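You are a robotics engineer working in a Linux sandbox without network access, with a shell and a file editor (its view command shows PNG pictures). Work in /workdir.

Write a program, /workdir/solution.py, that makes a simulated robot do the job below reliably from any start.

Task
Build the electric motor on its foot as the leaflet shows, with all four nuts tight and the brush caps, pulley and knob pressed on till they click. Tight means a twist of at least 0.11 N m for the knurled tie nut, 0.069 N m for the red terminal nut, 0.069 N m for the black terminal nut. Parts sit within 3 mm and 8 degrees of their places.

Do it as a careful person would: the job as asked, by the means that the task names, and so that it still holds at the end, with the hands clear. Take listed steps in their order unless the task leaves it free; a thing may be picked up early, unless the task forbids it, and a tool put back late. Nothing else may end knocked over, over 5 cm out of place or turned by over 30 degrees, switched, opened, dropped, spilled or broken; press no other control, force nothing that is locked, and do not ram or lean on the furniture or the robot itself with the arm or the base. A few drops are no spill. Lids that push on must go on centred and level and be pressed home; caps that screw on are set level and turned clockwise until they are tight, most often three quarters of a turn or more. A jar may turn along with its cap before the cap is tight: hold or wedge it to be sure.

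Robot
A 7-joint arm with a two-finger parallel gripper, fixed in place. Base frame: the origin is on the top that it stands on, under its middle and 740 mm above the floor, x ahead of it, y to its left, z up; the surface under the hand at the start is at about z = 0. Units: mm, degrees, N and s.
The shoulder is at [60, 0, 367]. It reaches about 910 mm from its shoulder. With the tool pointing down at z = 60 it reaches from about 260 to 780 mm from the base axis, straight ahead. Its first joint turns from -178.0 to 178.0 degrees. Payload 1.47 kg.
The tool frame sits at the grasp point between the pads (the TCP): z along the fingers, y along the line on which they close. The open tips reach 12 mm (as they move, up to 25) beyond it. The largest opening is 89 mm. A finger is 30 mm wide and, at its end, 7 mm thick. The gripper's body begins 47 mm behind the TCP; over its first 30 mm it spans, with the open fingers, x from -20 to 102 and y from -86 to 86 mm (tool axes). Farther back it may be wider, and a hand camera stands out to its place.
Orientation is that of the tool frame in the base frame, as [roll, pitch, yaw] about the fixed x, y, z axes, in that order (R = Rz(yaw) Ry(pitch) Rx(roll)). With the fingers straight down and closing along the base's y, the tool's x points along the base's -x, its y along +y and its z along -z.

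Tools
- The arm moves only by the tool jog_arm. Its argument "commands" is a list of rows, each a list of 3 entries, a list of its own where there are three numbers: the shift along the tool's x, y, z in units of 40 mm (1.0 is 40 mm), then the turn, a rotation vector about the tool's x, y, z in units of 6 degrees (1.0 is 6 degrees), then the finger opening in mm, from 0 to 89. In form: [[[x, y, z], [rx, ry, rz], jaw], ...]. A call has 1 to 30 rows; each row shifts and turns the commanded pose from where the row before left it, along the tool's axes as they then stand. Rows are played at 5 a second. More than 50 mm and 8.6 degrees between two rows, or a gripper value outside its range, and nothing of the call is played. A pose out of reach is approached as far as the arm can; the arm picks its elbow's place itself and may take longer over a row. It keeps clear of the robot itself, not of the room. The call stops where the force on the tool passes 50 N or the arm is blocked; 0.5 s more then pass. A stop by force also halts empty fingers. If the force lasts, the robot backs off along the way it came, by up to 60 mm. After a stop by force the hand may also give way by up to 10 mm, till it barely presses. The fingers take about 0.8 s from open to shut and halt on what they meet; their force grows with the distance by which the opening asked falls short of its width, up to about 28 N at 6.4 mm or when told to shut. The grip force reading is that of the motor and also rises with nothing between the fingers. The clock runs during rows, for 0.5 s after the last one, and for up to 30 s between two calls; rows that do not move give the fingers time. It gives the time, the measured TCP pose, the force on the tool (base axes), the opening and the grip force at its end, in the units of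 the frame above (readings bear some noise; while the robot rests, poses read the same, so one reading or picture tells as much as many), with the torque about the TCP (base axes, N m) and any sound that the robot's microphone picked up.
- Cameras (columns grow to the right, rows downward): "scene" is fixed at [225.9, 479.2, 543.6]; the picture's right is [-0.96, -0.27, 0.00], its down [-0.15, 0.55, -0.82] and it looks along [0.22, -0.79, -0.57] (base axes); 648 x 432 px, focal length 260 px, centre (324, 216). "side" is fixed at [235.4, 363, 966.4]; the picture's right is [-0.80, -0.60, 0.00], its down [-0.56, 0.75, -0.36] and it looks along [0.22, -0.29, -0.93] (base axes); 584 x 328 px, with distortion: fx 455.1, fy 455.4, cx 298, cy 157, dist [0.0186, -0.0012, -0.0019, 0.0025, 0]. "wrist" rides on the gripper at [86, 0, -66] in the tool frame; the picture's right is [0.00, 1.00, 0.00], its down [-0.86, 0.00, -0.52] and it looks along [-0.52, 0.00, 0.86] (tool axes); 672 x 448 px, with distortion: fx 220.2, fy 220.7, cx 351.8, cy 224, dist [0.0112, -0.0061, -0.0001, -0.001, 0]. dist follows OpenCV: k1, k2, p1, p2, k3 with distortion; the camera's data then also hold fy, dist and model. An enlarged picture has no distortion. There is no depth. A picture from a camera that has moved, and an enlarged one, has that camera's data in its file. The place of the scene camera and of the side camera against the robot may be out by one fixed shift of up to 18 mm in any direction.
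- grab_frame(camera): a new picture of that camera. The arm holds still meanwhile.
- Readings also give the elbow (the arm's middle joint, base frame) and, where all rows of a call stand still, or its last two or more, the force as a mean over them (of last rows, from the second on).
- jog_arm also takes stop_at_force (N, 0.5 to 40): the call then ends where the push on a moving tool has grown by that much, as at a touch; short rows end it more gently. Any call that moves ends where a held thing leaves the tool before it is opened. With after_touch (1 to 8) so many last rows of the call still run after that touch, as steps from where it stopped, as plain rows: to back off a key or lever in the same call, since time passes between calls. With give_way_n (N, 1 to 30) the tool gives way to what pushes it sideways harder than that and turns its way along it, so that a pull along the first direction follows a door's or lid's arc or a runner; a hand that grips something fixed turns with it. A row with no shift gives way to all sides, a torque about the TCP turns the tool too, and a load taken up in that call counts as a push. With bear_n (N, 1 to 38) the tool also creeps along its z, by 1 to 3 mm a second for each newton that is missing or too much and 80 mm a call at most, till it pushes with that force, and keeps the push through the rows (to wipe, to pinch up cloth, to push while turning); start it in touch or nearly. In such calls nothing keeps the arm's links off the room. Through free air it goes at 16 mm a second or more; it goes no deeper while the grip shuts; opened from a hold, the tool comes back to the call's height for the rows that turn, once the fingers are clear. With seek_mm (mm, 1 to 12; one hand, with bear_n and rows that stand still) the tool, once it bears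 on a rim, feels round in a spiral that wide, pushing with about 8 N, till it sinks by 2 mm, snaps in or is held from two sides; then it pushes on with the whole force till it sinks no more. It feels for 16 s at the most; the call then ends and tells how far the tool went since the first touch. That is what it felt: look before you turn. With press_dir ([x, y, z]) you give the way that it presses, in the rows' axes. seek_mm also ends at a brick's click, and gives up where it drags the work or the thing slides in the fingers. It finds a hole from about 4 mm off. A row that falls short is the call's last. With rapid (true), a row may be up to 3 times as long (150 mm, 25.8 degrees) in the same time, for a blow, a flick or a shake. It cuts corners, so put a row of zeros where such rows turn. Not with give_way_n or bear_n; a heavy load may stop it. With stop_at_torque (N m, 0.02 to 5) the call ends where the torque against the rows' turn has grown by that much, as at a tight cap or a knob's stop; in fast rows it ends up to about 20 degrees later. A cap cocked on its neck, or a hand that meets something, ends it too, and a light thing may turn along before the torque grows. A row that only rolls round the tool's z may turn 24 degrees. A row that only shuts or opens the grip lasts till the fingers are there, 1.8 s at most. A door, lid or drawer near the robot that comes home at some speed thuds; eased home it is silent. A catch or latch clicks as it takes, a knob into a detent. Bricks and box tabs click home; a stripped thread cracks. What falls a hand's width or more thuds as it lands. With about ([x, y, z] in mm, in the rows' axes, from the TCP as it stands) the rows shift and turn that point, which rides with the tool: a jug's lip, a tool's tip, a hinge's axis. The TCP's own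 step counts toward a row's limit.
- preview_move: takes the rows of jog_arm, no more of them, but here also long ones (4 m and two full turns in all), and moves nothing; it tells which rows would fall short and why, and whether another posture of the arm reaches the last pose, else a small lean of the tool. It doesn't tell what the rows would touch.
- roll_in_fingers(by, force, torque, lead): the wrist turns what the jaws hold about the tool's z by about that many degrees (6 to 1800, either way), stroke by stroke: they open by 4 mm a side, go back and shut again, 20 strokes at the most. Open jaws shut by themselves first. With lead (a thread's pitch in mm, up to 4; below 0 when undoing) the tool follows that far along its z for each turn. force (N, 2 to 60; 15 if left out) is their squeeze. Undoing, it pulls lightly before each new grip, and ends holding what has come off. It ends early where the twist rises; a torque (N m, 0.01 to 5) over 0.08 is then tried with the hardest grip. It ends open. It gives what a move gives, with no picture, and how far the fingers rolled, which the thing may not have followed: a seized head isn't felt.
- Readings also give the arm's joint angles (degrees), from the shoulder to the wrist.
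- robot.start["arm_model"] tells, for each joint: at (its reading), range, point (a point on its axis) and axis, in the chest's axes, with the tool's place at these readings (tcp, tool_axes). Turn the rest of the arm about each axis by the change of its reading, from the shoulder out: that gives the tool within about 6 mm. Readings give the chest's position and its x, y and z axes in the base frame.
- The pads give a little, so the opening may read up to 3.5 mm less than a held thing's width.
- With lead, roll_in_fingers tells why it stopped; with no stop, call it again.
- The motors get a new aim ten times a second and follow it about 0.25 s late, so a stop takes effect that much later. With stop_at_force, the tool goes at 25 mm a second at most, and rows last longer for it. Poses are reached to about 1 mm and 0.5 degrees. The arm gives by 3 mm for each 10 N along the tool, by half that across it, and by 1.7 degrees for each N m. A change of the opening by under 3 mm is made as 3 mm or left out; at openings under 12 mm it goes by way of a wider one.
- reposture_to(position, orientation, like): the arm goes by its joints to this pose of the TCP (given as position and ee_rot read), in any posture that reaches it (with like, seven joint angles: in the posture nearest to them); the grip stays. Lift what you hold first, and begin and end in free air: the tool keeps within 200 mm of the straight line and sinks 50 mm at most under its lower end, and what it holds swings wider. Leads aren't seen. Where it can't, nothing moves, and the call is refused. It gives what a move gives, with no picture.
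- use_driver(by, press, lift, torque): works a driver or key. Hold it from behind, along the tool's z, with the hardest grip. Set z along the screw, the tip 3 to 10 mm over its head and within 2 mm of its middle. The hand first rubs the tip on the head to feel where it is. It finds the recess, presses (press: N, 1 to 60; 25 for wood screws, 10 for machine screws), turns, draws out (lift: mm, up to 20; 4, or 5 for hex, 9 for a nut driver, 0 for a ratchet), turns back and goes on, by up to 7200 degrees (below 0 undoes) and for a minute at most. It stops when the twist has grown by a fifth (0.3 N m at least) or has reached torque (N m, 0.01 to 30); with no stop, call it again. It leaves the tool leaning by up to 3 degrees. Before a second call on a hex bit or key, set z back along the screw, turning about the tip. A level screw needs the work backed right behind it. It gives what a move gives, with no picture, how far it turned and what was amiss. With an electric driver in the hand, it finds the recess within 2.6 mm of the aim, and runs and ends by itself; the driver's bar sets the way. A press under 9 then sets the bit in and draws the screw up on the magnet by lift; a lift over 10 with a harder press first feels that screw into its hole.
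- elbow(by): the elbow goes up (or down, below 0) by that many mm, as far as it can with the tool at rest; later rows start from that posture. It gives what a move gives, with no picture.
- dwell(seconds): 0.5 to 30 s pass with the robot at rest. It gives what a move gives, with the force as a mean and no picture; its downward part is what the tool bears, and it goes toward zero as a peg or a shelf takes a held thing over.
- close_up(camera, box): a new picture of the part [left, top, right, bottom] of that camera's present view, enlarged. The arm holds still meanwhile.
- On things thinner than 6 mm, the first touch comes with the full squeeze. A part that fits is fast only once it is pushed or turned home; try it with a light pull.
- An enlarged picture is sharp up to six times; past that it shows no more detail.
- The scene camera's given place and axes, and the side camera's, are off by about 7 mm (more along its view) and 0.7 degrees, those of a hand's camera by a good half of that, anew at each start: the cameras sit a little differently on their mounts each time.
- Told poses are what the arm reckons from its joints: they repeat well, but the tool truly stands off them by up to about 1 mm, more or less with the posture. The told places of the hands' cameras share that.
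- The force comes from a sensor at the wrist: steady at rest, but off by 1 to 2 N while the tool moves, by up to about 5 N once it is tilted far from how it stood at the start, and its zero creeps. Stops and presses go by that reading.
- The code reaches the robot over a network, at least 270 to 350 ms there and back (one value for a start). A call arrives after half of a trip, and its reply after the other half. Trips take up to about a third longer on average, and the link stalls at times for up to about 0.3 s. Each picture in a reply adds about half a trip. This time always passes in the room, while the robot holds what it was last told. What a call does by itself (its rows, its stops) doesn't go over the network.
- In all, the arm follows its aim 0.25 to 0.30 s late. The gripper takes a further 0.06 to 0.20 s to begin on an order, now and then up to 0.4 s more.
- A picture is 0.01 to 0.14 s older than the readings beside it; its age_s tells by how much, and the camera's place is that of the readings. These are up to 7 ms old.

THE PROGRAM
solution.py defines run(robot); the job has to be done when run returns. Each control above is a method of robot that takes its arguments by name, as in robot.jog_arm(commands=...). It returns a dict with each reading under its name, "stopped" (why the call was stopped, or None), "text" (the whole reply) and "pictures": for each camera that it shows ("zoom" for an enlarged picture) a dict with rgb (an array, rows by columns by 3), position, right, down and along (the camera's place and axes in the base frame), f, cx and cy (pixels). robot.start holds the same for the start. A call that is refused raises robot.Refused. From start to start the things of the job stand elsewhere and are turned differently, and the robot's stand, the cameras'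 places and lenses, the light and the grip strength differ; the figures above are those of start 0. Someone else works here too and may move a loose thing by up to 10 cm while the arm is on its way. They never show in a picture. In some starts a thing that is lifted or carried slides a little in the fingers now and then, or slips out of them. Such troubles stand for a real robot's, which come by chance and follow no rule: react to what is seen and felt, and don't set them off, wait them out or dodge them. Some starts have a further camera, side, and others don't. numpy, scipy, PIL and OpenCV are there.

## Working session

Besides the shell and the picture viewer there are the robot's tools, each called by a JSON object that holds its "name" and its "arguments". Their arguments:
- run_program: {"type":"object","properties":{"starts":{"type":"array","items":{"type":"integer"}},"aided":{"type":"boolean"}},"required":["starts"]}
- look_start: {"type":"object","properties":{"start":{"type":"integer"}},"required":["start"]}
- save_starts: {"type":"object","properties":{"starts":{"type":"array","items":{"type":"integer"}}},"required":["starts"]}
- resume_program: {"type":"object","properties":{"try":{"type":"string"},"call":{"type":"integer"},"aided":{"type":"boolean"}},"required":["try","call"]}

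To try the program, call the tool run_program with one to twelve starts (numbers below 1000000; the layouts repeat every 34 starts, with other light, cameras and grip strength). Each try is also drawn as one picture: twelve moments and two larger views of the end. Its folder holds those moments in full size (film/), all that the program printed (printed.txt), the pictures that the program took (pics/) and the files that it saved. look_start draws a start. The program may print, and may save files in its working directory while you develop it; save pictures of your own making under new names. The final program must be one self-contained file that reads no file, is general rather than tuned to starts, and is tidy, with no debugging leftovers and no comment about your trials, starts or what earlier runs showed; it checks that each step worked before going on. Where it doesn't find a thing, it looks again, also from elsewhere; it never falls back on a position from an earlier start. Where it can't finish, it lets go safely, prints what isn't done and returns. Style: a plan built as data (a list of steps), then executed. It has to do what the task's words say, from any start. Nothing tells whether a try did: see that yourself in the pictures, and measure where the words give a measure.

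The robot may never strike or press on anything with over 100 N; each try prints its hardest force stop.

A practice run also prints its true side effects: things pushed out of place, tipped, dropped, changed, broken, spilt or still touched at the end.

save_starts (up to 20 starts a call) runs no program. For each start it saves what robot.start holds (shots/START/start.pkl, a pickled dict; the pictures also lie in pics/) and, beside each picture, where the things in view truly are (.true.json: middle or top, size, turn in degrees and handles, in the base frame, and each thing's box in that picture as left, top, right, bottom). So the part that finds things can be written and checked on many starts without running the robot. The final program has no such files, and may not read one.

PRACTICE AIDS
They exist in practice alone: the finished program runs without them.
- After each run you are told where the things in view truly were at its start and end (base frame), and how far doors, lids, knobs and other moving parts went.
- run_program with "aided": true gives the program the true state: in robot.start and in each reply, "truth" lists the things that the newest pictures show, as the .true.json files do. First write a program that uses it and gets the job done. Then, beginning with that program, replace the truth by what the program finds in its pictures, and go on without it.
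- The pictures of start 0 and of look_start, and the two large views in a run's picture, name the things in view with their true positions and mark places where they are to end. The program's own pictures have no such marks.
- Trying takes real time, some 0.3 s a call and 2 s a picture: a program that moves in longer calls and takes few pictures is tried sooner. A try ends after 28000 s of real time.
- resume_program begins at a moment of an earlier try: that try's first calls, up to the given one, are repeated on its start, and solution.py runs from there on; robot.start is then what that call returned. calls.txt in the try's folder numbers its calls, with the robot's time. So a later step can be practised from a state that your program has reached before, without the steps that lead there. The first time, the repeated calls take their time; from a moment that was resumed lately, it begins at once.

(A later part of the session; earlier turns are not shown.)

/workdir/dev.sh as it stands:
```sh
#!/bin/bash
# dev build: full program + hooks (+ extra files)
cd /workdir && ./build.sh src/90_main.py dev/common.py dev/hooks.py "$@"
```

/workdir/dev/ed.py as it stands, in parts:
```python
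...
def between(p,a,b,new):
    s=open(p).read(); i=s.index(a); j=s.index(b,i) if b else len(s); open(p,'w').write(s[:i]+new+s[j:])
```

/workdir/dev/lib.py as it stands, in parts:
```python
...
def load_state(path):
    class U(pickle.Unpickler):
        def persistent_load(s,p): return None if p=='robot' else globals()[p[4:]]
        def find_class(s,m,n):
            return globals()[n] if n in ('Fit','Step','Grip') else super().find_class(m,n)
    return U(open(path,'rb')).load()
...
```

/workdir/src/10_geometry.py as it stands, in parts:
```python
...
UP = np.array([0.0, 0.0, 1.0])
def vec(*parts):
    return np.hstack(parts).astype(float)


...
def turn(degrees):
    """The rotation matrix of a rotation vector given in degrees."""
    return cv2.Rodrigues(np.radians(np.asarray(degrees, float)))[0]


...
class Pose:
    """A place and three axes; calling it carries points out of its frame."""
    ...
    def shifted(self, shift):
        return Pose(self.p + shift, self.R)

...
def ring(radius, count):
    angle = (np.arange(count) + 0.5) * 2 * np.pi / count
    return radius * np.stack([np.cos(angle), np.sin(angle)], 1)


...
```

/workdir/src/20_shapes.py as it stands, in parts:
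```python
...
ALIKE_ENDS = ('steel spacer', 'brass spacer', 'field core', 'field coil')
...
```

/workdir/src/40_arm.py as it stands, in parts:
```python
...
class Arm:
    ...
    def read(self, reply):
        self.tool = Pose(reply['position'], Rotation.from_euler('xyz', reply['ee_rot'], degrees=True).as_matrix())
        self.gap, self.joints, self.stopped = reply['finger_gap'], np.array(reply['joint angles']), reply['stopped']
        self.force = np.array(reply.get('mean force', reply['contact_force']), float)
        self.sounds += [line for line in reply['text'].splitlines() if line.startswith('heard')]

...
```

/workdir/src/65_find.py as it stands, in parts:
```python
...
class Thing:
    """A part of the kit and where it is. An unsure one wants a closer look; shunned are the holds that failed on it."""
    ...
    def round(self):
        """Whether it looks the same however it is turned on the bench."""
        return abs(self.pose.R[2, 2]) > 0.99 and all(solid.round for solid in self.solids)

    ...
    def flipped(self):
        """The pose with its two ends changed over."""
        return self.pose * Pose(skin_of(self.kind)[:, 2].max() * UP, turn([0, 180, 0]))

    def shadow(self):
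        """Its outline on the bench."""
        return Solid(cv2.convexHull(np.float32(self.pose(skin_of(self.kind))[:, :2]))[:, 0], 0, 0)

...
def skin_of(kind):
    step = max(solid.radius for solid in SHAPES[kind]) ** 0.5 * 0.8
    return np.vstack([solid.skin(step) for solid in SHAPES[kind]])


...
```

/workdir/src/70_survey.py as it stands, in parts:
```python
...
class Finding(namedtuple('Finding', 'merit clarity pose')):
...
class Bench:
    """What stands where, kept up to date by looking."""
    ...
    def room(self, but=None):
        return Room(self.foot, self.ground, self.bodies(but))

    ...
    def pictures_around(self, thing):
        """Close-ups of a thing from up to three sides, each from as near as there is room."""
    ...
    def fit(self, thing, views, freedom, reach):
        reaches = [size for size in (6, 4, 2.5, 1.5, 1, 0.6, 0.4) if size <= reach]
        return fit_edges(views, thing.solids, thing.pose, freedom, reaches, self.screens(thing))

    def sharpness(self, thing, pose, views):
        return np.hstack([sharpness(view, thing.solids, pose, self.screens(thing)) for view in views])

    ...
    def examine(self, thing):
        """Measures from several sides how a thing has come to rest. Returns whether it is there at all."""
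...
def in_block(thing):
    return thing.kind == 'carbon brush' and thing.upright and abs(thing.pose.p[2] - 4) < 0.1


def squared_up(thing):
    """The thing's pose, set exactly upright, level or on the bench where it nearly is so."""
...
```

```bash
cd /workdir && cat src/80_fitter.py src/90_main.py dev/hooks.py dev/e1.py dev/x_sab.py
```

```text
# ---------------------------------------------------------------- the handwork

class Fitter:
    """Carries out the steps of the plan."""

    TRIES = 8

    def __init__(self, arm, bench):
        self.arm, self.bench, self.linkage = arm, bench, arm.linkage
        self.held, self.grip, self.misfits = None, None, 0

    def carry_out(self, step):
        part = None
        self.arm.sounds.clear()
        for _ in range(self.TRIES):
            try:
                if part not in self.bench.built:
                    part = self.set_part(step)
                if step.torque or step.click:
                    (self.screw if step.torque else self.press)(step, part)
                return
            except Trouble as trouble:
                print(f'The {step.part}: {trouble}.')
                self.withdraw(step)
        raise Trouble(f'the {step.part} could not be fitted')

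    def goals(self, step):
        return turned_poses(step.part, self.bench.foot * flat(*step.at, step.rest))

    def set_part(self, step):
        """Fetches a part, by way of the bench if it has to be turned up, and sets it at its place."""
        bench = self.bench
        if self.held and self.misfits > 1:
            self.put_aside()
        for _ in range(5):
            if self.held:
                return self.insert(step)
            thing = bench.locate(step.part)
            if self.sits(step, thing, step.rest):
                bench.take(thing)
                bench.built.append(thing)
                return thing
            hand, parking = choose_move(self.linkage, bench.room(thing), thing, self.goals(step))
            if hand is None:
                bench.doubt(thing)
                raise Trouble('there is no room to take it')
            self.pick(thing, hand)
            if parking:
                self.park(parking)
        raise Trouble('it cannot be turned up')

    def clear_of(self, thing, tool):
        """Poses up from the tool's till the open fingers are well above the thing."""
        body = hand_around(thing.kind, OPEN_TO_TAKE)
        rise = max(35, thing.pose(skin_of(thing.kind))[:, 2].max() - tool(body)[:, 2].min() + 10)
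        return way_up(self.linkage, self.bench.room(thing), tool, tool.p[2] + rise, body)

    def pick(self, thing, hand):
        arm, bench, width = self.arm, self.bench, GRIPS[thing.kind].width
        travel(arm, bench.room(), self.clear_of(thing, thing.pose * hand)[-1], width + OPEN_TO_TAKE)
        turning = 0 if thing.round else 5
        fit = bench.fit(thing, [bench.picture_of(thing, 30)], [3, 3, 0, 0, 0, turning], 4)
        if fit.support < 0.35:
            bench.take(thing)
            bench.miss(thing.pose.p)
            raise Trouble('it is not where it was')
        thing.pose = fit.pose
        try:
            self.close_on(thing, thing.pose * hand)
        except Trouble:
            thing.shunned.append(thing.pose * hand)
            bench.doubt(thing)
            raise
        thing.pose = bench.fit(thing, [bench.picture_of(thing)], [1, 1, 0, 0, 0, turning], 1.5).pose
        bench.take(thing)
        self.held, self.grip, self.misfits = thing, arm.tool.inverse() * thing.pose, 0
        if not arm.play(arm.aim.raised(12), step=4, stop_at_force=15):
            raise Trouble('it does not come up with the hand')

    def close_on(self, thing, tool):
        """Lowers the open fingers around a thing and shuts them. Where the thing lies low, they feel for the ground."""
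        arm, width = self.arm, GRIPS[thing.kind].width
        way = self.clear_of(thing, tool)[::-1]
        feeling = self.bench.room(thing).around(tool(hand_around(thing.kind, OPEN_TO_TAKE)), 1.0) < 0
        stretch = max(tip_reach(width) - tip_reach(width + OPEN_TO_TAKE), 0) * -tool.R[2, 2]
        arm.go(way[0], None)
        if arm.play(*way[1:], tool.raised(3 * feeling), None, step=4, stop_at_force=6) and feeling:
            arm.play(tool.raised(-2 - stretch), None, step=0.7, stop_at_force=3)
        if not arm.stopped:
            arm.settle(tool, 0.6)
        elif arm.tool.p[2] < tool.p[2] + 1.8:
            arm.back_off(0.6 + stretch)
        else:
            raise Trouble('the fingers met something')
        arm.go(max(width - 8, 0), None, bound=True)
        if abs(arm.gap - width) > 2.5:
            raise Trouble('the fingers did not close on it')

    def carry(self, pose):
        """Brings the held part to this pose, then looks whether it has slid down in the fingers and allows for it."""
        arm, bench, part = self.arm, self.bench, self.held
        travel(arm, bench.room(), pose * self.grip.inverse(), load=self.grip(skin_of(part.kind)))
        part.pose = arm.tool * self.grip
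        rise, clarity = bench.gauge(part, [bench.picture_of(part, 40)], -16, 3)
        if clarity > 0.4 and rise < -1.9:
            self.grip = arm.tool.inverse() * part.pose.raised(rise)

    def let_go(self, pose):
        """Opens the fingers and draws them away from the part, which is then expected at this pose."""
        arm, part = self.arm, self.held
        arm.go(arm.gap + OPEN_TO_LEAVE, None, bound=True)
        self.held, part.pose, part.unsure = None, pose, True
        self.bench.loose.append(part)
        arm.go(*self.clear_of(part, arm.aim), None, step=12)

    def park(self, pose):
        """Sets the held part down on the bench."""
        arm, kind = self.arm, self.held.kind
        self.carry(pose.raised(22))
        tool, fall = pose * self.grip.inverse(), pose(skin_of(kind))[:, 2].min()
        if arm.play(tool.raised(4), None, step=3, stop_at_force=5):
            arm.play(tool.raised(-fall - 3), None, step=0.7, stop_at_force=3)
        self.mind_hold()
        arm.back_off(0.5)
        self.let_go(pose.raised(-fall))

    def put_aside(self):
        kind, hand, room = self.held.kind, self.grip.inverse(), self.bench.room()
        tilt = min((0, 90, 180), key=lambda tilt: set_down(kind, hand, tilt)[1])
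        spots = parking_spots(self.linkage, room, kind, self.arm.tool.p)
        pose = next(parkings(self.linkage, room, kind, hand, tilt, spots), None)
        if pose is None:
            raise Trouble('there is no room to set it down')
        self.park(pose)

    def holding(self):
        return self.held and abs(self.arm.gap - GRIPS[self.held.kind].width) < 2.5

    def mind_hold(self):
        if not self.holding():
            raise Trouble('it slipped out of the fingers')

    def insert(self, step):
        arm, bench, part = self.arm, self.bench, self.held
        self.misfits += 1
        goal = easiest_goal(self.linkage, bench.room(), part.kind, self.grip.inverse(), self.goals(step))[1]
        if goal is None:
            raise Trouble('the hand has no room at its place')
        way_in = step.entry - step.rest
        self.carry(goal.raised(way_in + 20))
        tool, first = goal * self.grip.inverse(), np.zeros(3)
        if part.kind == 'brush plate':
            shaft = next(thing for thing in bench.built if thing.kind == 'armature')
            first = vec((shaft.pose([0, 0, 86]) - goal.p)[:2], 0)
        if arm.play(tool.shifted(first).raised(way_in + 4), None, step=4, stop_at_force=6):
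            arm.settle(tool.shifted(first).raised(way_in + 4))
        if first.any():
            self.thread(tool.p[2] + way_in - 6, 2.5, 0)
            arm.go(tool.raised(way_in - 8), step=1, bound=True)
        self.thread(tool.p[2], min(2.5, 0.6 * way_in), 1.5 if step.rest == step.seat or step.torque or step.click else 0)
        self.let_go(goal)
        bench.take(part)
        bench.built.append(part)
        self.check(step, part, step.rest if step.torque or step.click else step.seat)
        return part

    def thread(self, height, short, beyond):
        """Lowers the held part till the tool is at most this short of the height, feeling for the hole where it stops."""
        arm = self.arm
        for seek in (2, 3, 4, None):
            arm.play(arm.aim.at_height(height - beyond), None, step=1, stop_at_force=4)
            self.mind_hold()
            if arm.tool.p[2] < height + short:
                return
            if seek:
                arm.bear(4, 3, seek_mm=seek)
        raise Trouble('it does not go on')

    def sits(self, step, thing, highest):
        *at, height = self.bench.foot.inside(thing.pose.p)
        return thing.pose.lean < 6 and np.hypot(*np.subtract(at, step.at)) < 2 and step.seat - 2 < height < highest + 2

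    def check(self, step, part, height):
        """Looks whether the part sits at its place and height, from several sides if one picture leaves doubt."""
        bench = self.bench
        part.pose, part.unsure = part.pose.at_height(height), False
        views = [bench.picture_of(part, 30)]
        if part.kind == 'armature':
            part.pose = bench.fit(part, views, [0.3, 0.3, 0.3, 3, 3, 0], 4).pose
        rise, clarity = bench.gauge(part, views, -5, 10)
        if clarity > 0.3 and abs(rise) < 2:
            return
        due = part.pose
        if bench.examine(part) and self.sits(step, part, height):
            part.pose = due
            return
        bench.built.remove(part)
        bench.loose.append(part)
        part.unsure = True
        raise Trouble('it does not sit at its place')

    def screw(self, step, nut):
        """Turns the nut down stroke by stroke, till two strokes in a row end at the torque."""
        arm, bench, opening = self.arm, self.bench, GRIPS[nut.kind].width + OPEN_TO_LEAVE
        stroke = choose_stroke(self.linkage, bench.room(nut), nut.kind, nut.pose.at_height(step.seat))
        travel(arm, bench.room(), stroke[0].raised(25), opening)
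        if not arm.play(stroke[0], None, step=4, stop_at_force=6):
            raise Trouble('the fingers met something')
        turned, stops = 0, 0
        while stops < 2:
            if turned > 4000:
                raise Trouble('it does not get tight')
            arm.go(0, None, bound=True)
            if abs(arm.gap - GRIPS[nut.kind].width) > 2.5:
                break
            arm.play(*stroke[1::1 if stops else 2], stop_at_torque=step.torque)
            stops = stops + 1 if arm.stopped else 0
            reached = int(np.argmin([hand.apart(arm.tool)[1] for hand in stroke]))
            turned += 5 * max(reached, 1)
            arm.go(opening, *stroke[:reached][::-2], stroke[0])
        arm.go(opening, arm.aim.raised(30), None, step=12)
        self.check(step, nut, step.seat)
        if stops < 2:
            raise Trouble('the fingers did not close on it')

    def clicked(self):
        return any('snap' in sound for sound in self.arm.sounds)

    def press(self, step, part):
        """Presses on the part's top with the shut finger tips, harder and harder, till it clicks."""
        arm, bench = self.arm, self.bench
        tool = choose_push(self.linkage, bench.room(part), part.pose([0, 0, skin_of(part.kind)[:, 2].max()]))
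        travel(arm, bench.room(), tool.raised(25), 0)
        if arm.play(tool.raised(5), None, step=4, stop_at_force=6):
            arm.play(tool.raised(-4), None, step=1, stop_at_force=4)
        for force in (12, 18, 24, 30, 36) if arm.stopped else ():
            if not self.clicked():
                arm.bear(force, 8)
        arm.back_off(20)
        arm.go(GRIPS[part.kind].width + OPEN_TO_LEAVE, None)
        self.check(step, part, step.seat)
        if not self.clicked():
            raise Trouble('it does not click')

    def withdraw(self, step=None):
        """Takes the hand up and away from its work, with the part if it still holds one that comes along."""
        arm, bench = self.arm, self.bench
        arm.play(None, None, bound=True)
        if self.holding():
            arm.play(arm.aim.raised(15), None, step=3, stop_at_force=15)
        if self.held and (arm.stopped or not self.holding()):
            self.lose(step)
        if not self.held and arm.jaw < arm.gap - 1:
            arm.play(arm.gap + OPEN_TO_LEAVE, None, bound=True)
        body = hand_points(round(arm.gap), round(arm.gap))
        arm.play(*way_up(self.linkage, bench.room(), arm.tool, max(arm.tool.p[2] + 20, 180), body), None, step=12)
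        if self.held and not self.holding():
            self.lose(step)

    def lose(self, step):
        """Notes where the part that has left the hand may be: stuck where it was, down its pin, or somewhere near."""
        part, self.held = self.held, None
        part.pose, part.unsure = self.arm.tool * self.grip, True
        if abs(self.arm.gap - GRIPS[part.kind].width) < 2.5:
            self.bench.loose.append(part)
        elif step and np.linalg.norm((part.pose.p - self.goals(step)[0].p)[:2]) < 4:
            part.pose = part.pose.at_height(step.rest)
            self.bench.loose.append(part)
        else:
            self.bench.miss(part.pose.p)

    def finish(self):
        """Leaves the hand empty and clear of everything."""
        try:
            if self.held:
                self.put_aside()
        except Trouble as trouble:
            print(f'The part in the hand: {trouble}.')
        self.withdraw()
def run(robot):
    arm, fitter, done = Arm(robot), None, 0
    try:
        fitter = Fitter(arm, Bench(arm, Eye(robot, arm)))
        for step in PLAN:
            fitter.carry_out(step)
            done += 1
        print('The motor is built.')
    except Trouble as trouble:
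        print(f'Stopped, as {trouble}. Not done: {", ".join(step.part for step in PLAN[done:])}.')
    if fitter:
        fitter.finish()
# dev hooks: log to trace.txt, overlays to o/, states for resuming
import traceback
_T=open('trace.txt','w'); _S={}
def tr(*a):
    print('#%d t%d'%(_S['spy'].n,_S['spy'].t),*[np.round(x,2) if isinstance(x,(float,np.floating,np.ndarray)) else x for x in a],file=_T); _T.flush()
def hook(cls,name,before=None,after=None):
    f=getattr(cls,name) if cls else globals()[name]
    def g(*a,**k):
        if before: before(*a,**k)
        r=f(*a,**k)
        if after: after(r,*a,**k)
        return r
    if cls: setattr(cls,name,g)
    else: globals()[name]=g
import sys
def _fit(r,b,thing,views,freedom,reach):
    who=sys._getframe(2).f_code.co_name
    if who=='appraise': return
    note('%s_%s'%(thing.kind,who),views[0],[(r.pose,thing.solids)])
    tr('  fit',who,'o%03d'%note.n,'sup',r.support,'n',r.seen,'d',r.pose.p-thing.pose.p,turn_of(r.pose.R@thing.pose.R.T))
hook(Bench,'fit',after=_fit)
def _gauge(r,b,thing,views,lo,hi):
    who=sys._getframe(2).f_code.co_name
    note('%s_%s'%(thing.kind,who),views[0],[(thing.pose.raised(r[0]),thing.solids)])
    tr('  gauge',who,thing.kind,'o%03d'%note.n,'rise',float(r[0]),'clarity',float(r[1]),'SLIDE' if who=='carry' and r[0]<-1.9 and r[1]>.4 else '')
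hook(Bench,'gauge',after=_gauge)
def _around(r,b,thing): _S['around']=r
hook(Bench,'pictures_around',after=_around)
def _ex0(b,thing): _S['ex']=thing.pose
def _examine(r,b,thing):
    if not _S['around']: return tr('  EXAMINE no views',thing.kind)
    vs=_S['around']; sh=b.sharpness(thing,thing.pose,vs)[0]
    for v in vs: note('%s_examine'%thing.kind,v,[(thing.pose,thing.solids)]); pass
    tr('  EXAMINE',thing.kind,r,'o%03d'%note.n,'views',len(vs),'clarity',float(sh.sum()/(len(sh)+3)),'at',b.foot.inside(thing.pose.p),'lean',thing.pose.lean,'was',b.foot.inside(_S['ex'].p),_S['ex'].lean,'paint',float(paint_match(thing,vs,b.colour,b.screens(thing))))
    with open('examine_%03d.pkl'%note.n,'wb') as o: _P(o).dump(dict(views=vs,thing=thing,guess=_S['ex'],screens=b.screens(thing),colour=b.colour,foot=b.foot))
hook(Bench,'examine',before=_ex0,after=_examine)
def _move(r,linkage,room,thing,goals,tilts=None):
    if tilts is not None: return
    hand,park=r
    if hand is not None:
        t=thing.pose*hand; tr('  grip',thing.kind,'at',room.foot.inside(thing.pose.p).round(),'tilt',round(thing.pose.lean),'lean',round(180-hand.lean),'world',round(180-t.lean),'twist',round(linkage.twist_of(t)),'margin',room.around(t(hand_around(thing.kind,OPEN_TO_TAKE))),'touch',touch_of(thing.kind,hand),*(['PARK',room.foot.inside(park.p).round(),'tilt',round(park.lean),'fall',float(park(skin_of(thing.kind))[:,2].min())] if park else []))
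    else: tr('  grip none',thing.kind,room.foot.inside(thing.pose.p).round())
hook(None,'choose_move',after=_move)
hook(None,'choose_stroke',after=lambda r,*a:tr('  stroke',5*(len(r)-1)))
def _play(r,arm,*path,**o):
    f=_S.get('fitter')
    if arm.stopped and 'stop_at_torque' not in o or 'bear_n' in o or not r and not arm.stopped or o.get('stop_at_force') in (3,4):
        tr('   play',{k:v for k,v in o.items() if k not in('press_dir','step','bound')},'part',f.bench.foot.inside((arm.tool*f.grip).p) if f and f.held else f.bench.foot.inside(arm.tool.p) if f else '','F',arm.force,'gap',arm.gap,str(arm.stopped)[:28],arm.sounds[-1:] or '')
hook(Arm,'play',after=_play)
def _step(f,step):
    _S['fitter']=f; i=PLAN.index(step); tr('STEP',i,step.part,'sounds',f.arm.sounds or '')
    with open(f'state_{i}.pkl','wb') as o: _P(o).dump(dict(f=f,n=_S['spy'].n,i=i))
class _P(pickle.Pickler):
    def persistent_id(s,o):
        if o is _S['spy']: return 'robot'
        if isinstance(o,type) and o.__module__==Pose.__module__: return 'cls:'+o.__name__
    def reducer_override(s,o):
        if isinstance(o,View): pass
        return NotImplemented
hook(Fitter,'carry_out',before=_step)
def _trouble(s,*a): Exception.__init__(s,*a); f=_S.get('fitter'); tr('TROUBLE',*a,'in',*[sys._getframe(i).f_code.co_name for i in (1,2,3)],*([f.bench.foot.inside(f.arm.tool.p).round(),f.arm.gap,f.arm.stopped] if f else []))
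Trouble.__init__=_trouble
def _stock(r,b,m):
    tr('stock missing',b.missing(),'low',[(t.kind,b.foot.inside(t.pose.p).round().tolist(),round(t.pose.lean)) for t in b.loose if t.unsure])
    _S['stock']=_S.get('stock',0)+1
    for v in m.views: pass
    with open('stock_%d.pkl'%_S['stock'],'wb') as o: _P(o).dump(dict(foot=b.foot,colour=b.colour,mount=b.eye.mount,views=[(v.told.p,v.centre,v.screens) for v in m.views],loose=b.loose,built=b.built))
hook(Bench,'take_stock',after=_stock)
_run=run
def run(robot):
    _S['spy']=spy=Spy(robot)
    if RESUME:
        d=load_state(RESUME,spy); f=d['f']; arm=f.arm; _S['fitter']=f
        if 'EXTRA' in globals(): return EXTRA(f)
        for step in PLAN[d['i']:]: f.carry_out(step)
        return
    _run(spy)
RESUME=None
exec(open('/workdir/dev/lib.py').read())
import time
ims=[]
for fn in sorted(sum([glob.glob(a) for a in sys.argv[1:]],[])):
    d=load_state(fn); b=Bench.__new__(Bench); th=Thing(d['thing'].kind,d['guess']); b.pictures_around=lambda t:d['views']
    sc=[s for s in d['screens'] if np.linalg.norm(s[0].p-d['guess'].p)>1]; b.screens=lambda t:sc
    L=[]; ap=b.appraise; b.appraise=lambda *a:(L.append(ap(*a)),L[-1])[1]
    t=time.time(); r=b.examine(th); A=max(L[:7]); B=max(L[7:]) if L[7:] else A
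    print(fn[5:-4].replace('start','').replace('examine_',''),th.kind,r,'lean %d->%d'%(d['guess'].lean,th.pose.lean),'FLIP' if th.pose.R[:,2]@d['guess'].R[:,2]<0 else '','d',round(np.linalg.norm(th.middle-Thing(th.kind,d['guess']).middle),1),'low %.1f'%th.pose(skin_of(th.kind))[:,2].min(),'merit %d %d cl %.2f %.2f'%(A.merit,B.merit,A.clarity,B.clarity),'%.0fs'%(time.time()-t),flush=True)
    if 'knob' in th.kind: ims+=[overlay(v,[th.body]) for v in d['views']]
if ims: cv2.imwrite('v/a.png',cv2.resize(np.vstack([np.hstack(ims[i:i+3]) for i in range(0,len(ims)-2,3)]),None,fx=.5,fy=.5))
# practice only: tips / flips / drops a part before its step, then hides it from the program
def _tip(f,thing,tilt):
    b,L=f.bench,f.linkage; room=b.room(thing); kind=thing.kind; body=hand_around(kind,OPEN_TO_TAKE)
    holds=pinches(room,thing) if not thing.upright or GRIPS[kind].closing is not None else plain_holds(room,thing)
    rk=[(d*.1+set_down(kind,h,tilt)[1]+awkwardness(L,room,thing.pose*h,body),h) for d,h in holds if set_down(kind,h,tilt)[1]<12]
    spots=parking_spots(L,room,kind,thing.middle); _R.shuffle(spots)
    for c,h in sorted(rk,key=lambda e:e[0])[:25]:
        if np.isfinite(c) and takeable(L,room,thing,h):
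            p=next(parkings(L,room,kind,h,tilt,spots),None)
            if p: f.pick(thing,h); f.park(p); return True
def _drop(f,thing,H):
    arm,b=f.arm,f.bench; hand,_=choose_move(f.linkage,b.room(thing),thing,turned_poses(thing.kind,thing.pose)); f.pick(thing,hand)
    arm.go(f.linkage.within_reach(arm.aim.raised(H))); d=unit(vec((b.foot.p-arm.aim.p)[:2],0))@spin(_R.uniform(-60,60)); w=GRIPS[thing.kind].width
    rows,goal=arm.rows([arm.aim.shifted(45*d)],15)
    for r in rows[1:]: r[2]=min(w+25,89)
    arm.read(arm.robot.jog_arm(commands=rows)); arm.aim=arm.tool; arm.jaw=min(w+25,89); f.held=None; b.miss(arm.tool.p); f.withdraw()
def _sab(f,step):
    global _R
    b=f.bench; i=PLAN.index(step); _R=np.random.default_rng(int(abs(b.foot.p[0]*100))+i); mode=SAB(i,step,_R)
    if not mode: return
    try:
        thing=b.locate(step.part); tr('SAB',mode,step.part)
        if mode=='drop': return _drop(f,thing,_R.uniform(90,130))
        if not _tip(f,thing,90): return tr('SAB cannot')
        views=b.pictures_around(thing); thing.pose=b.fit(thing,views,[3,3,0,0,0,15],6).pose; note('sab_side',views[0],[thing.body])
        if mode=='flip' and _tip(f,thing,180): tr('SAB flipped')
        tr('SAB done',b.foot.inside(thing.pose.p),thing.pose.lean)
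        b.loose.remove(thing); b.miss(thing.pose.p)
    except Trouble as t: tr('SAB failed',t); f.withdraw()
_co=Fitter.carry_out
def _co2(f,step):
    _S['fitter']=f; _sab(f,step); _co(f,step)
Fitter.carry_out=_co2
```

```bash
cd /workdir && cat > /tmp/p.py <<'E'
exec(open('/workdir/dev/ed.py').read())
p='src/70_survey.py'
between(p,"class Finding(","class Bench:","""Finding = namedtuple('Finding', 'merit clarity pose')


""")
between(p,"    def examine(self, thing):","def in_block(thing):",'''    def examine(self, thing):
        """Measures from several sides how a thing has come to rest. Returns whether it is there at all."""
        views, guess = self.pictures_around(thing), thing.pose
        if not views:
            return False
        best = self.likeliest(thing, views, [guess.shifted(vec(shift, 0)) for shift in [(0, 0), *ring(6, 6)]])
        if thing.kind not in ALIKE_ENDS + ('armature',):
            other = self.likeliest(thing, views, end_for_end(thing.kind, best.pose))
            best = self.likeliest(thing, views, [best.pose, *end_for_end(thing.kind, other.pose)])
            best = other if other.merit > best.merit + 0.04 * abs(best.merit) else best
        elif best.pose.lean > 120:
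            best = best._replace(pose=end_for_end(thing.kind, best.pose)[0])
        there = best.clarity > 0.42
        thing.pose, thing.unsure = squared_up(Thing(thing.kind, best.pose)) if there else guess, not there
        return there

    def likeliest(self, thing, views, guesses):
        """The pose near any of the guesses that suits the pictures best, and how well."""
        def appraise(guess, reach):
            thing.pose = guess
            pose = self.fit(thing, views, [3, 3, 3, 8, 8, 8], reach).pose
            sharp, sunk = self.sharpness(thing, pose, views)[0], pose(skin_of(thing.kind))[:, 2].min() < -2.2
            return Finding((sharp - 0.35).sum() - 1000 * sunk, sharp.sum() / (len(sharp) + 3), pose)

        best = max((appraise(guess, 2.5) for guess in guesses), key=lambda finding: finding.merit)
        for reach in (4, 2.5, 1.5):
            best = max(best, appraise(best.pose, reach), key=lambda finding: finding.merit)
        return best


def end_for_end(kind, pose):
    """Poses in which a part has its ends changed over and takes up about the same room."""
    return [pose * Pose((skin_of(kind)[:, 2].max() + shift) * UP, turn([0, 180, 0])) for shift in (0, -4, 4)]


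''')
between('src/65_find.py',"    def flipped(self):","    def shadow(self):","")
E
cat dev/ed.py; python3 /tmp/p.py; sed -n 1,30p src/65_find.py | grep -n "def "; cat dev/lib.py dev/common.py
cat > dev/e1.py <<'E'
exec(open('/workdir/dev/lib.py').read())
import time
ims=[]
for fn in sorted(sum([glob.glob(a) for a in sys.argv[1:]],[])):
    d=load_state(fn); b=Bench.__new__(Bench); th=Thing(d['thing'].kind,d['guess']); b.pictures_around=lambda t:d['views']
    sc=[s for s in d['screens'] if np.linalg.norm(s[0].p-d['guess'].p)>1]; b.screens=lambda t:sc
    L=[]; ap=b.likeliest; b.likeliest=lambda *a:(L.append(ap(*a)),L[-1])[1]
    t=time.time(); r=b.examine(th)
    print(fn[5:-4].replace('start','').replace('examine_',''),th.kind,r,'lean %d->%d'%(d['guess'].lean,th.pose.lean),'FLIP' if th.pose.R[:,2]@d['guess'].R[:,2]<0 else '','d',round(np.linalg.norm(th.middle-Thing(th.kind,d['guess']).middle),1),'low %.1f'%th.pose(skin_of(th.kind))[:,2].min(),'merit',[int(A.merit) for A in L],'cl',[round(A.clarity,2) for A in L],'%.0fs'%(time.time()-t),flush=True)
E
./dev.sh && python3 dev/e1.py 'runs/029*/examine*' 'runs/030*/examine*' 'runs/028_start[45][08]/examine*'
```

```text
def edit(p,*pairs):
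    s=open(p).read()
    for a,b in pairs:
        assert s.count(a)==1,(p,a,s.count(a)); s=s.replace(a,b)
    open(p,'w').write(s)
def between(p,a,b,new):
    s=open(p).read(); i=s.index(a); j=s.index(b,i) if b else len(s); open(p,'w').write(s[:i]+new+s[j:])
6:    def __init__(self, kind, pose, unsure=False):
11:    def body(self):
15:    def middle(self):
19:    def round(self):
24:    def upright(self):
27:    def shadow(self):
import glob, pickle, sys, os
sys.path.insert(0,'/workdir')
for _f in sorted(glob.glob('/workdir/src/[0-8]*.py')): exec(compile(open(_f).read(),_f,'exec'))
from mont import mont
def overlay(view, items, up=1, color=(0,255,0), crop=None):
    im=cv2.resize(view.rgb,None,fx=up,fy=up,interpolation=cv2.INTER_CUBIC)[:,:,::-1].copy()
    for it in items:
        pose,solids=it[:2]
        pts,n=view.edges(solids,pose,1.0 if up*view.scale(pose.p)>4 else 2.0)
        for u in (view.project(pose(pts))+.5)*up-.5: cv2.circle(im,tuple(np.round(u*8).astype(int)),5,it[2] if len(it)>2 else color,-1,cv2.LINE_AA,3)
    if crop is not None:
        u=((view.project(crop[0])+.5)*up).astype(int); h=crop[1]; im=cv2.copyMakeBorder(im,h,h,h,h,0)[max(0,u[1]):max(0,u[1])+2*h,max(0,u[0]):max(0,u[0])+2*h]
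    return im
def ortho(view,pose,half,res,step=5):
    gx=np.arange(-half[0],half[0]+1e-6,res); gy=np.arange(half[1],-half[1]-1e-6,-res); X,Y=np.meshgrid(gx,gy)
    im=view.sample(view.project(pose(np.stack([X,Y,0*X],-1))))[:,:,::-1].copy()
    if step:
      for x in np.arange(-(half[0]//step)*step,half[0],step):
        u=int(round((x+half[0])/res)); im[::4,u]=(0,255,255) if x else (0,0,255); cv2.putText(im,'%d'%x,(u+1,10),0,.35,(255,255,0),1)
      for y in np.arange(-(half[1]//step)*step,half[1],step):
        v=min(int(round((half[1]-y)/res)),im.shape[0]-1); im[v,::4]=(0,255,255) if y else (0,0,255); cv2.putText(im,'%d'%y,(1,v-1),0,.35,(255,255,0),1)
    return im
def shape_fit(views, make, x0, reaches=(1.5,1,.6,.4,.3), sig=None, step=.6):
    """make(x)->(pose,solids). numeric fit of any parameters by distance to re-sampled edges"""
    x=np.array(x0,float); x0=x.copy()
    for reach in reaches:
        pose,solids=make(x); obs=[]
        for v in views:
            pts,n=v.edges(solids,pose,step)
            if not len(pts): continue
            px=v.project(pose(pts)); sc=v.scale(pose.p); off,st=v.find_edges(px,n,max(1.5,reach*sc)); 
            J=[]
            for i in range(len(x)):
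                y=x.copy(); y[i]+=.002; p2,s2=make(y); eye=p2.inside(v.eye)
                q=np.vstack([e[0] for s in s2 for e in s.edges(eye,step)])
                from scipy.spatial import cKDTree
                d,k=cKDTree(q).query(pts); j=((v.project(p2(q[k]))-px)*n).sum(1)/.002; j[d>.02]=0; J.append(j)
            obs.append((np.stack(J,1)/sc,off/sc,st))
        J=np.vstack([o[0] for o in obs]); r=np.hstack([o[1] for o in obs]); st=np.hstack([o[2] for o in obs]); m=np.zeros(len(x)); t=np.clip(st/.1,0,1)**2
        for _ in range(10):
            w=t/(1+((r-J@m)/(reach/3))**2)**1.5; m=np.linalg.solve(J.T@(J*w[:,None])+.05*np.eye(len(x)),J.T@(w*r))
        x+=m
    return x, np.median(np.abs(r-J@m))
np.set_printoptions(precision=2,suppress=True,linewidth=160)
import json
def load_pic(path):
    d=json.load(open(path[:-4]+'.json')); d=d.get('camera',d) if isinstance(d.get('camera'),dict) else d
    d['rgb']=cv2.imread(path)[:,:,::-1].copy(); return d
def load_run(run):
    L=pickle.load(open(f'/workdir/runs/{run}/log.pkl','rb')); files=sorted(glob.glob(f'/workdir/runs/{run}/pics/*.png')); pics=[load_pic(f) for f in files]
    mount=Pose(*L['mount']); foot=Pose(*L['foot'])
    for e in L['log']:
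        k=[i for i,p in enumerate(pics) if np.allclose(p['position'],e['pos'],atol=.2) and np.allclose([p['cx']-.5,p['cy']-.5],e['c'],atol=.3)]
        e['file']=files[k[0]]; e['tool']=Pose(*e['tool']); e['view']=View(pics[k[0]],mount,[(e['tool'],hand_solids(e['gap']))])
    return L['log'],foot,mount
def truth_of(n):
    th={}
    for f in glob.glob(f'/workdir/shots/{n%34}/pics/*.true.json'):
        for t in json.load(open(f))['things']: th[(t['name'],tuple(t['centre']))]=t
    return list(th.values())
class FakeRobot:
    def __init__(s,n): s.start=pickle.load(open(f'/workdir/shots/{n}/start.pkl','rb'))
def load_state(path):
    class U(pickle.Unpickler):
        def persistent_load(s,p): return None if p=='robot' else globals()[p[4:]]
        def find_class(s,m,n):
            return globals()[n] if n in ('Fit','Step','Grip') else super().find_class(m,n)
    return U(open(path,'rb')).load()
def wrist_view(f,path,gap):
    v=View(load_pic(path),f.bench.eye.mount); tool=v.told*f.bench.eye.seat.inverse(); v.screens=[(tool,hand_solids(gap))]; return v,tool
import pickle, os, time, json, glob
np.set_printoptions(precision=2,suppress=True,linewidth=200)
class Spy:
    """logs calls; counts them"""
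    Refused=None
    def __init__(s,robot,n=0): s.r=robot; s.start=robot.start; s.Refused=robot.Refused; s.n=n; s.t=0; s.log=open('calls_full.txt','w')
    def __getattr__(s,name):
        f=getattr(s.r,name)
        def g(**k):
            r=f(**k); s.n+=1; s.t=r.get('time',s.t)
            s.log.write('#%d %s %s\n'%(s.n,name,{a:(b if a!='commands' else len(b)) for a,b in k.items()}))
            if 'position' in r: s.log.write('   '+' | '.join(l for l in r['text'].split('\n') if not l.startswith('chest') and not l.startswith('truth'))[:900]+'\n')
            s.log.flush(); return r
        return g
def save_state(name,spy,**objs):
    class P(pickle.Pickler):
        def persistent_id(s,o):
            if o is spy: return 'robot'
            if isinstance(o,type) and o.__module__==Pose.__module__: return 'cls:'+o.__name__
    with open(f'state_{name}.pkl','wb') as f: P(f).dump(dict(objs,n=spy.n))
    print('STATE',name,'call',spy.n)
def load_state(path,spy):
    class U(pickle.Unpickler):
        def persistent_load(s,p): return spy if p=='robot' else globals()[p[4:]]
    d=U(open(path,'rb')).load(); spy.n=d['n']; return d
def note(tag,view,items=()):
    im=view.rgb[:,:,::-1].copy()
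    for it in items:
        pts,n=view.edges(it[1],it[0],1.0)
        for u in view.project(it[0](pts)): cv2.circle(im,tuple(np.round(u*8).astype(int)),7,it[2] if len(it)>2 else (0,255,0),-1,cv2.LINE_AA,3)
    note.n=getattr(note,'n',0)+1; os.makedirs('o',exist_ok=True); cv2.imwrite('o/%03d_%s.jpg'%(note.n,tag.replace(' ','_')),im)
2062 solution.py
028_48/061 brush cap True lean 0->0  d 0.5 low -0.0 merit [547, 333, 547] cl [np.float64(0.83), np.float64(0.52), np.float64(0.83)] 1s
028_50/013 field core True lean 0->0  d 0.2 low -0.0 merit [857] cl [np.float64(0.76)] 1s
028_50/037 armature True lean 1->0  d 1.1 low 16.6 merit [293] cl [np.float64(0.75)] 1s
028_50/095 switch knob True lean 0->0  d 1.0 low 31.3 merit [625, 407, 625] cl [np.float64(0.71), np.float64(0.62), np.float64(0.71)] 2s
029_45/003 red nut False lean 0->0  d 0.0 low 0.0 merit [-342, -474, -342] cl [np.float64(0.09), np.float64(0.09), np.float64(0.09)] 2s
029_45/007 black nut True lean 0->0  d 0.6 low -0.0 merit [503, 385, 503] cl [np.float64(0.73), np.float64(0.56), np.float64(0.73)] 1s
029_45/013 black nut True lean 89->90  d 4.6 low 0.0 merit [584, 417, 584] cl [np.float64(0.69), np.float64(0.61), np.float64(0.69)] 1s
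029_45/019 black nut True lean 180->180  d 1.8 low 0.0 merit [843, 575, 843] cl [np.float64(0.81), np.float64(0.78), np.float64(0.81)] 1s
029_45/022 switch knob True lean 0->0  d 0.2 low 0.0 merit [461, 263, 461] cl [np.float64(0.63), np.float64(0.52), np.float64(0.63)] 1s
029_45/027 pulley True lean 0->0  d 0.4 low -0.0 merit [403, -38, 402] cl [np.float64(0.72), np.float64(0.31), np.float64(0.72)] 1s
029_45/033 pulley True lean 90->90  d 4.2 low 0.0 merit [358, 207, 358] cl [np.float64(0.7), np.float64(0.56), np.float64(0.7)] 1s
029_45/039 pulley True lean 180->179  d 1.1 low 0.0 merit [308, 155, 308] cl [np.float64(0.7), np.float64(0.49), np.float64(0.7)] 1s
029_45/042 switch wheel True lean 0->0  d 0.7 low -0.0 merit [358, -40, 357] cl [np.float64(0.56), np.float64(0.24), np.float64(0.56)] 2s
029_45/047 tie nut True lean 0->0  d 0.0 low 0.0 merit [607, 456, 607] cl [np.float64(0.79), np.float64(0.58), np.float64(0.79)] 2s
029_45/053 tie nut True lean 90->89  d 3.2 low 0.0 merit [537, 374, 538] cl [np.float64(0.66), np.float64(0.55), np.float64(0.66)] 1s
029_49/003 red nut True lean 0->0  d 0.4 low 0.0 merit [503, 357, 504] cl [np.float64(0.73), np.float64(0.55), np.float64(0.73)] 2s
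029_49/009 red nut True lean 90->90  d 5.2 low 0.0 merit [509, 420, 505] cl [np.float64(0.64), np.float64(0.62), np.float64(0.64)] 1s
029_49/015 red nut True lean 180->180  d 1.3 low 0.0 merit [842, 584, 842] cl [np.float64(0.81), np.float64(0.79), np.float64(0.82)] 1s
029_49/018 black nut True lean 0->0  d 0.5 low 0.0 merit [543, 383, 544] cl [np.float64(0.76), np.float64(0.56), np.float64(0.76)] 2s
029_49/024 black nut True lean 90->90  d 5.1 low 0.0 merit [624, 489, 625] cl [np.float64(0.75), np.float64(0.63), np.float64(0.75)] 1s
029_49/030 black nut True lean 180->180  d 1.8 low 0.0 merit [894, 617, 894] cl [np.float64(0.84), np.float64(0.81), np.float64(0.84)] 1s
029_49/033 switch knob True lean 0->0  d 0.1 low -0.0 merit [509, 242, 509] cl [np.float64(0.65), np.float64(0.51), np.float64(0.65)] 2s
029_49/039 switch knob True lean 89->90  d 4.5 low 0.0 merit [458, 306, 458] cl [np.float64(0.62), np.float64(0.52), np.float64(0.62)] 1s
029_49/044 pulley True lean 0->0  d 0.6 low -0.0 merit [425, -23, 425] cl [np.float64(0.74), np.float64(0.32), np.float64(0.74)] 2s
029_49/050 pulley True lean 90->90  d 5.2 low 0.0 merit [298, 203, 291] cl [np.float64(0.65), np.float64(0.55), np.float64(0.65)] 1s
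029_49/053 switch wheel True lean 0->0  d 0.4 low -0.0 merit [453, -28, 457] cl [np.float64(0.62), np.float64(0.27), np.float64(0.62)] 2s
029_49/058 tie nut True lean 0->0  d 0.4 low 0.0 merit [590, 434, 590] cl [np.float64(0.77), np.float64(0.57), np.float64(0.77)] 2s
029_49/064 tie nut True lean 89->89  d 4.3 low 0.0 merit [569, 402, 569] cl [np.float64(0.66), np.float64(0.57), np.float64(0.66)] 1s
029_49/069 brush cap True lean 0->0  d 0.7 low 0.0 merit [569, 367, 569] cl [np.float64(0.85), np.float64(0.54), np.float64(0.85)] 1s
029_49/075 brush cap True lean 89->90  d 2.4 low 0.0 merit [609, 614, 609] cl [np.float64(0.74), np.float64(0.69), np.float64(0.74)] 1s
029_51/003 red nut True lean 0->0  d 0.8 low -0.0 merit [550, 396, 550] cl [np.float64(0.76), np.float64(0.57), np.float64(0.76)] 1s
029_51/006 black nut True lean 0->0  d 0.3 low 0.0 merit [482, 359, 482] cl [np.float64(0.71), np.float64(0.55), np.float64(0.71)] 1s
029_51/011 switch knob True lean 0->0  d 0.3 low 0.0 merit [475, 256, 475] cl [np.float64(0.63), np.float64(0.52), np.float64(0.63)] 2s
029_51/016 pulley True lean 0->0  d 0.5 low -0.0 merit [403, -63, 404] cl [np.float64(0.72), np.float64(0.28), np.float64(0.72)] 1s
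029_51/022 pulley False lean 90->90  d 0.0 low 0.0 merit [-167, -91, -144] cl [np.float64(0.18), np.float64(0.26), np.float64(0.2)] 2s
029_51/026 switch wheel True lean 0->0  d 0.3 low -0.0 merit [415, -24, 415] cl [np.float64(0.6), np.float64(0.29), np.float64(0.6)] 1s
029_51/031 tie nut True lean 0->0  d 0.1 low 0.0 merit [607, 432, 607] cl [np.float64(0.79), np.float64(0.57), np.float64(0.79)] 2s
029_51/037 tie nut True lean 89->89  d 4.7 low 0.0 merit [596, 392, 596] cl [np.float64(0.68), np.float64(0.57), np.float64(0.68)] 2s
029_51/042 brush cap True lean 0->0  d 0.1 low -0.0 merit [518, 310, 518] cl [np.float64(0.81), np.float64(0.51), np.float64(0.81)] 1s
029_51/048 brush cap True lean 89->90  d 3.4 low 0.0 merit [624, 579, 623] cl [np.float64(0.75), np.float64(0.67), np.float64(0.75)] 1s
029_51/054 brush cap True lean 180->180  d 2.5 low 0.0 merit [845, 487, 845] cl [np.float64(0.81), np.float64(0.81), np.float64(0.81)] 1s
030_51/003 black nut True lean 0->0  d 0.5 low -0.0 merit [499, 378, 499] cl [np.float64(0.73), np.float64(0.56), np.float64(0.73)] 1s
030_51/009 black nut True lean 90->89  d 4.2 low 0.0 merit [467, 353, 467] cl [np.float64(0.62), np.float64(0.57), np.float64(0.62)] 1s
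```

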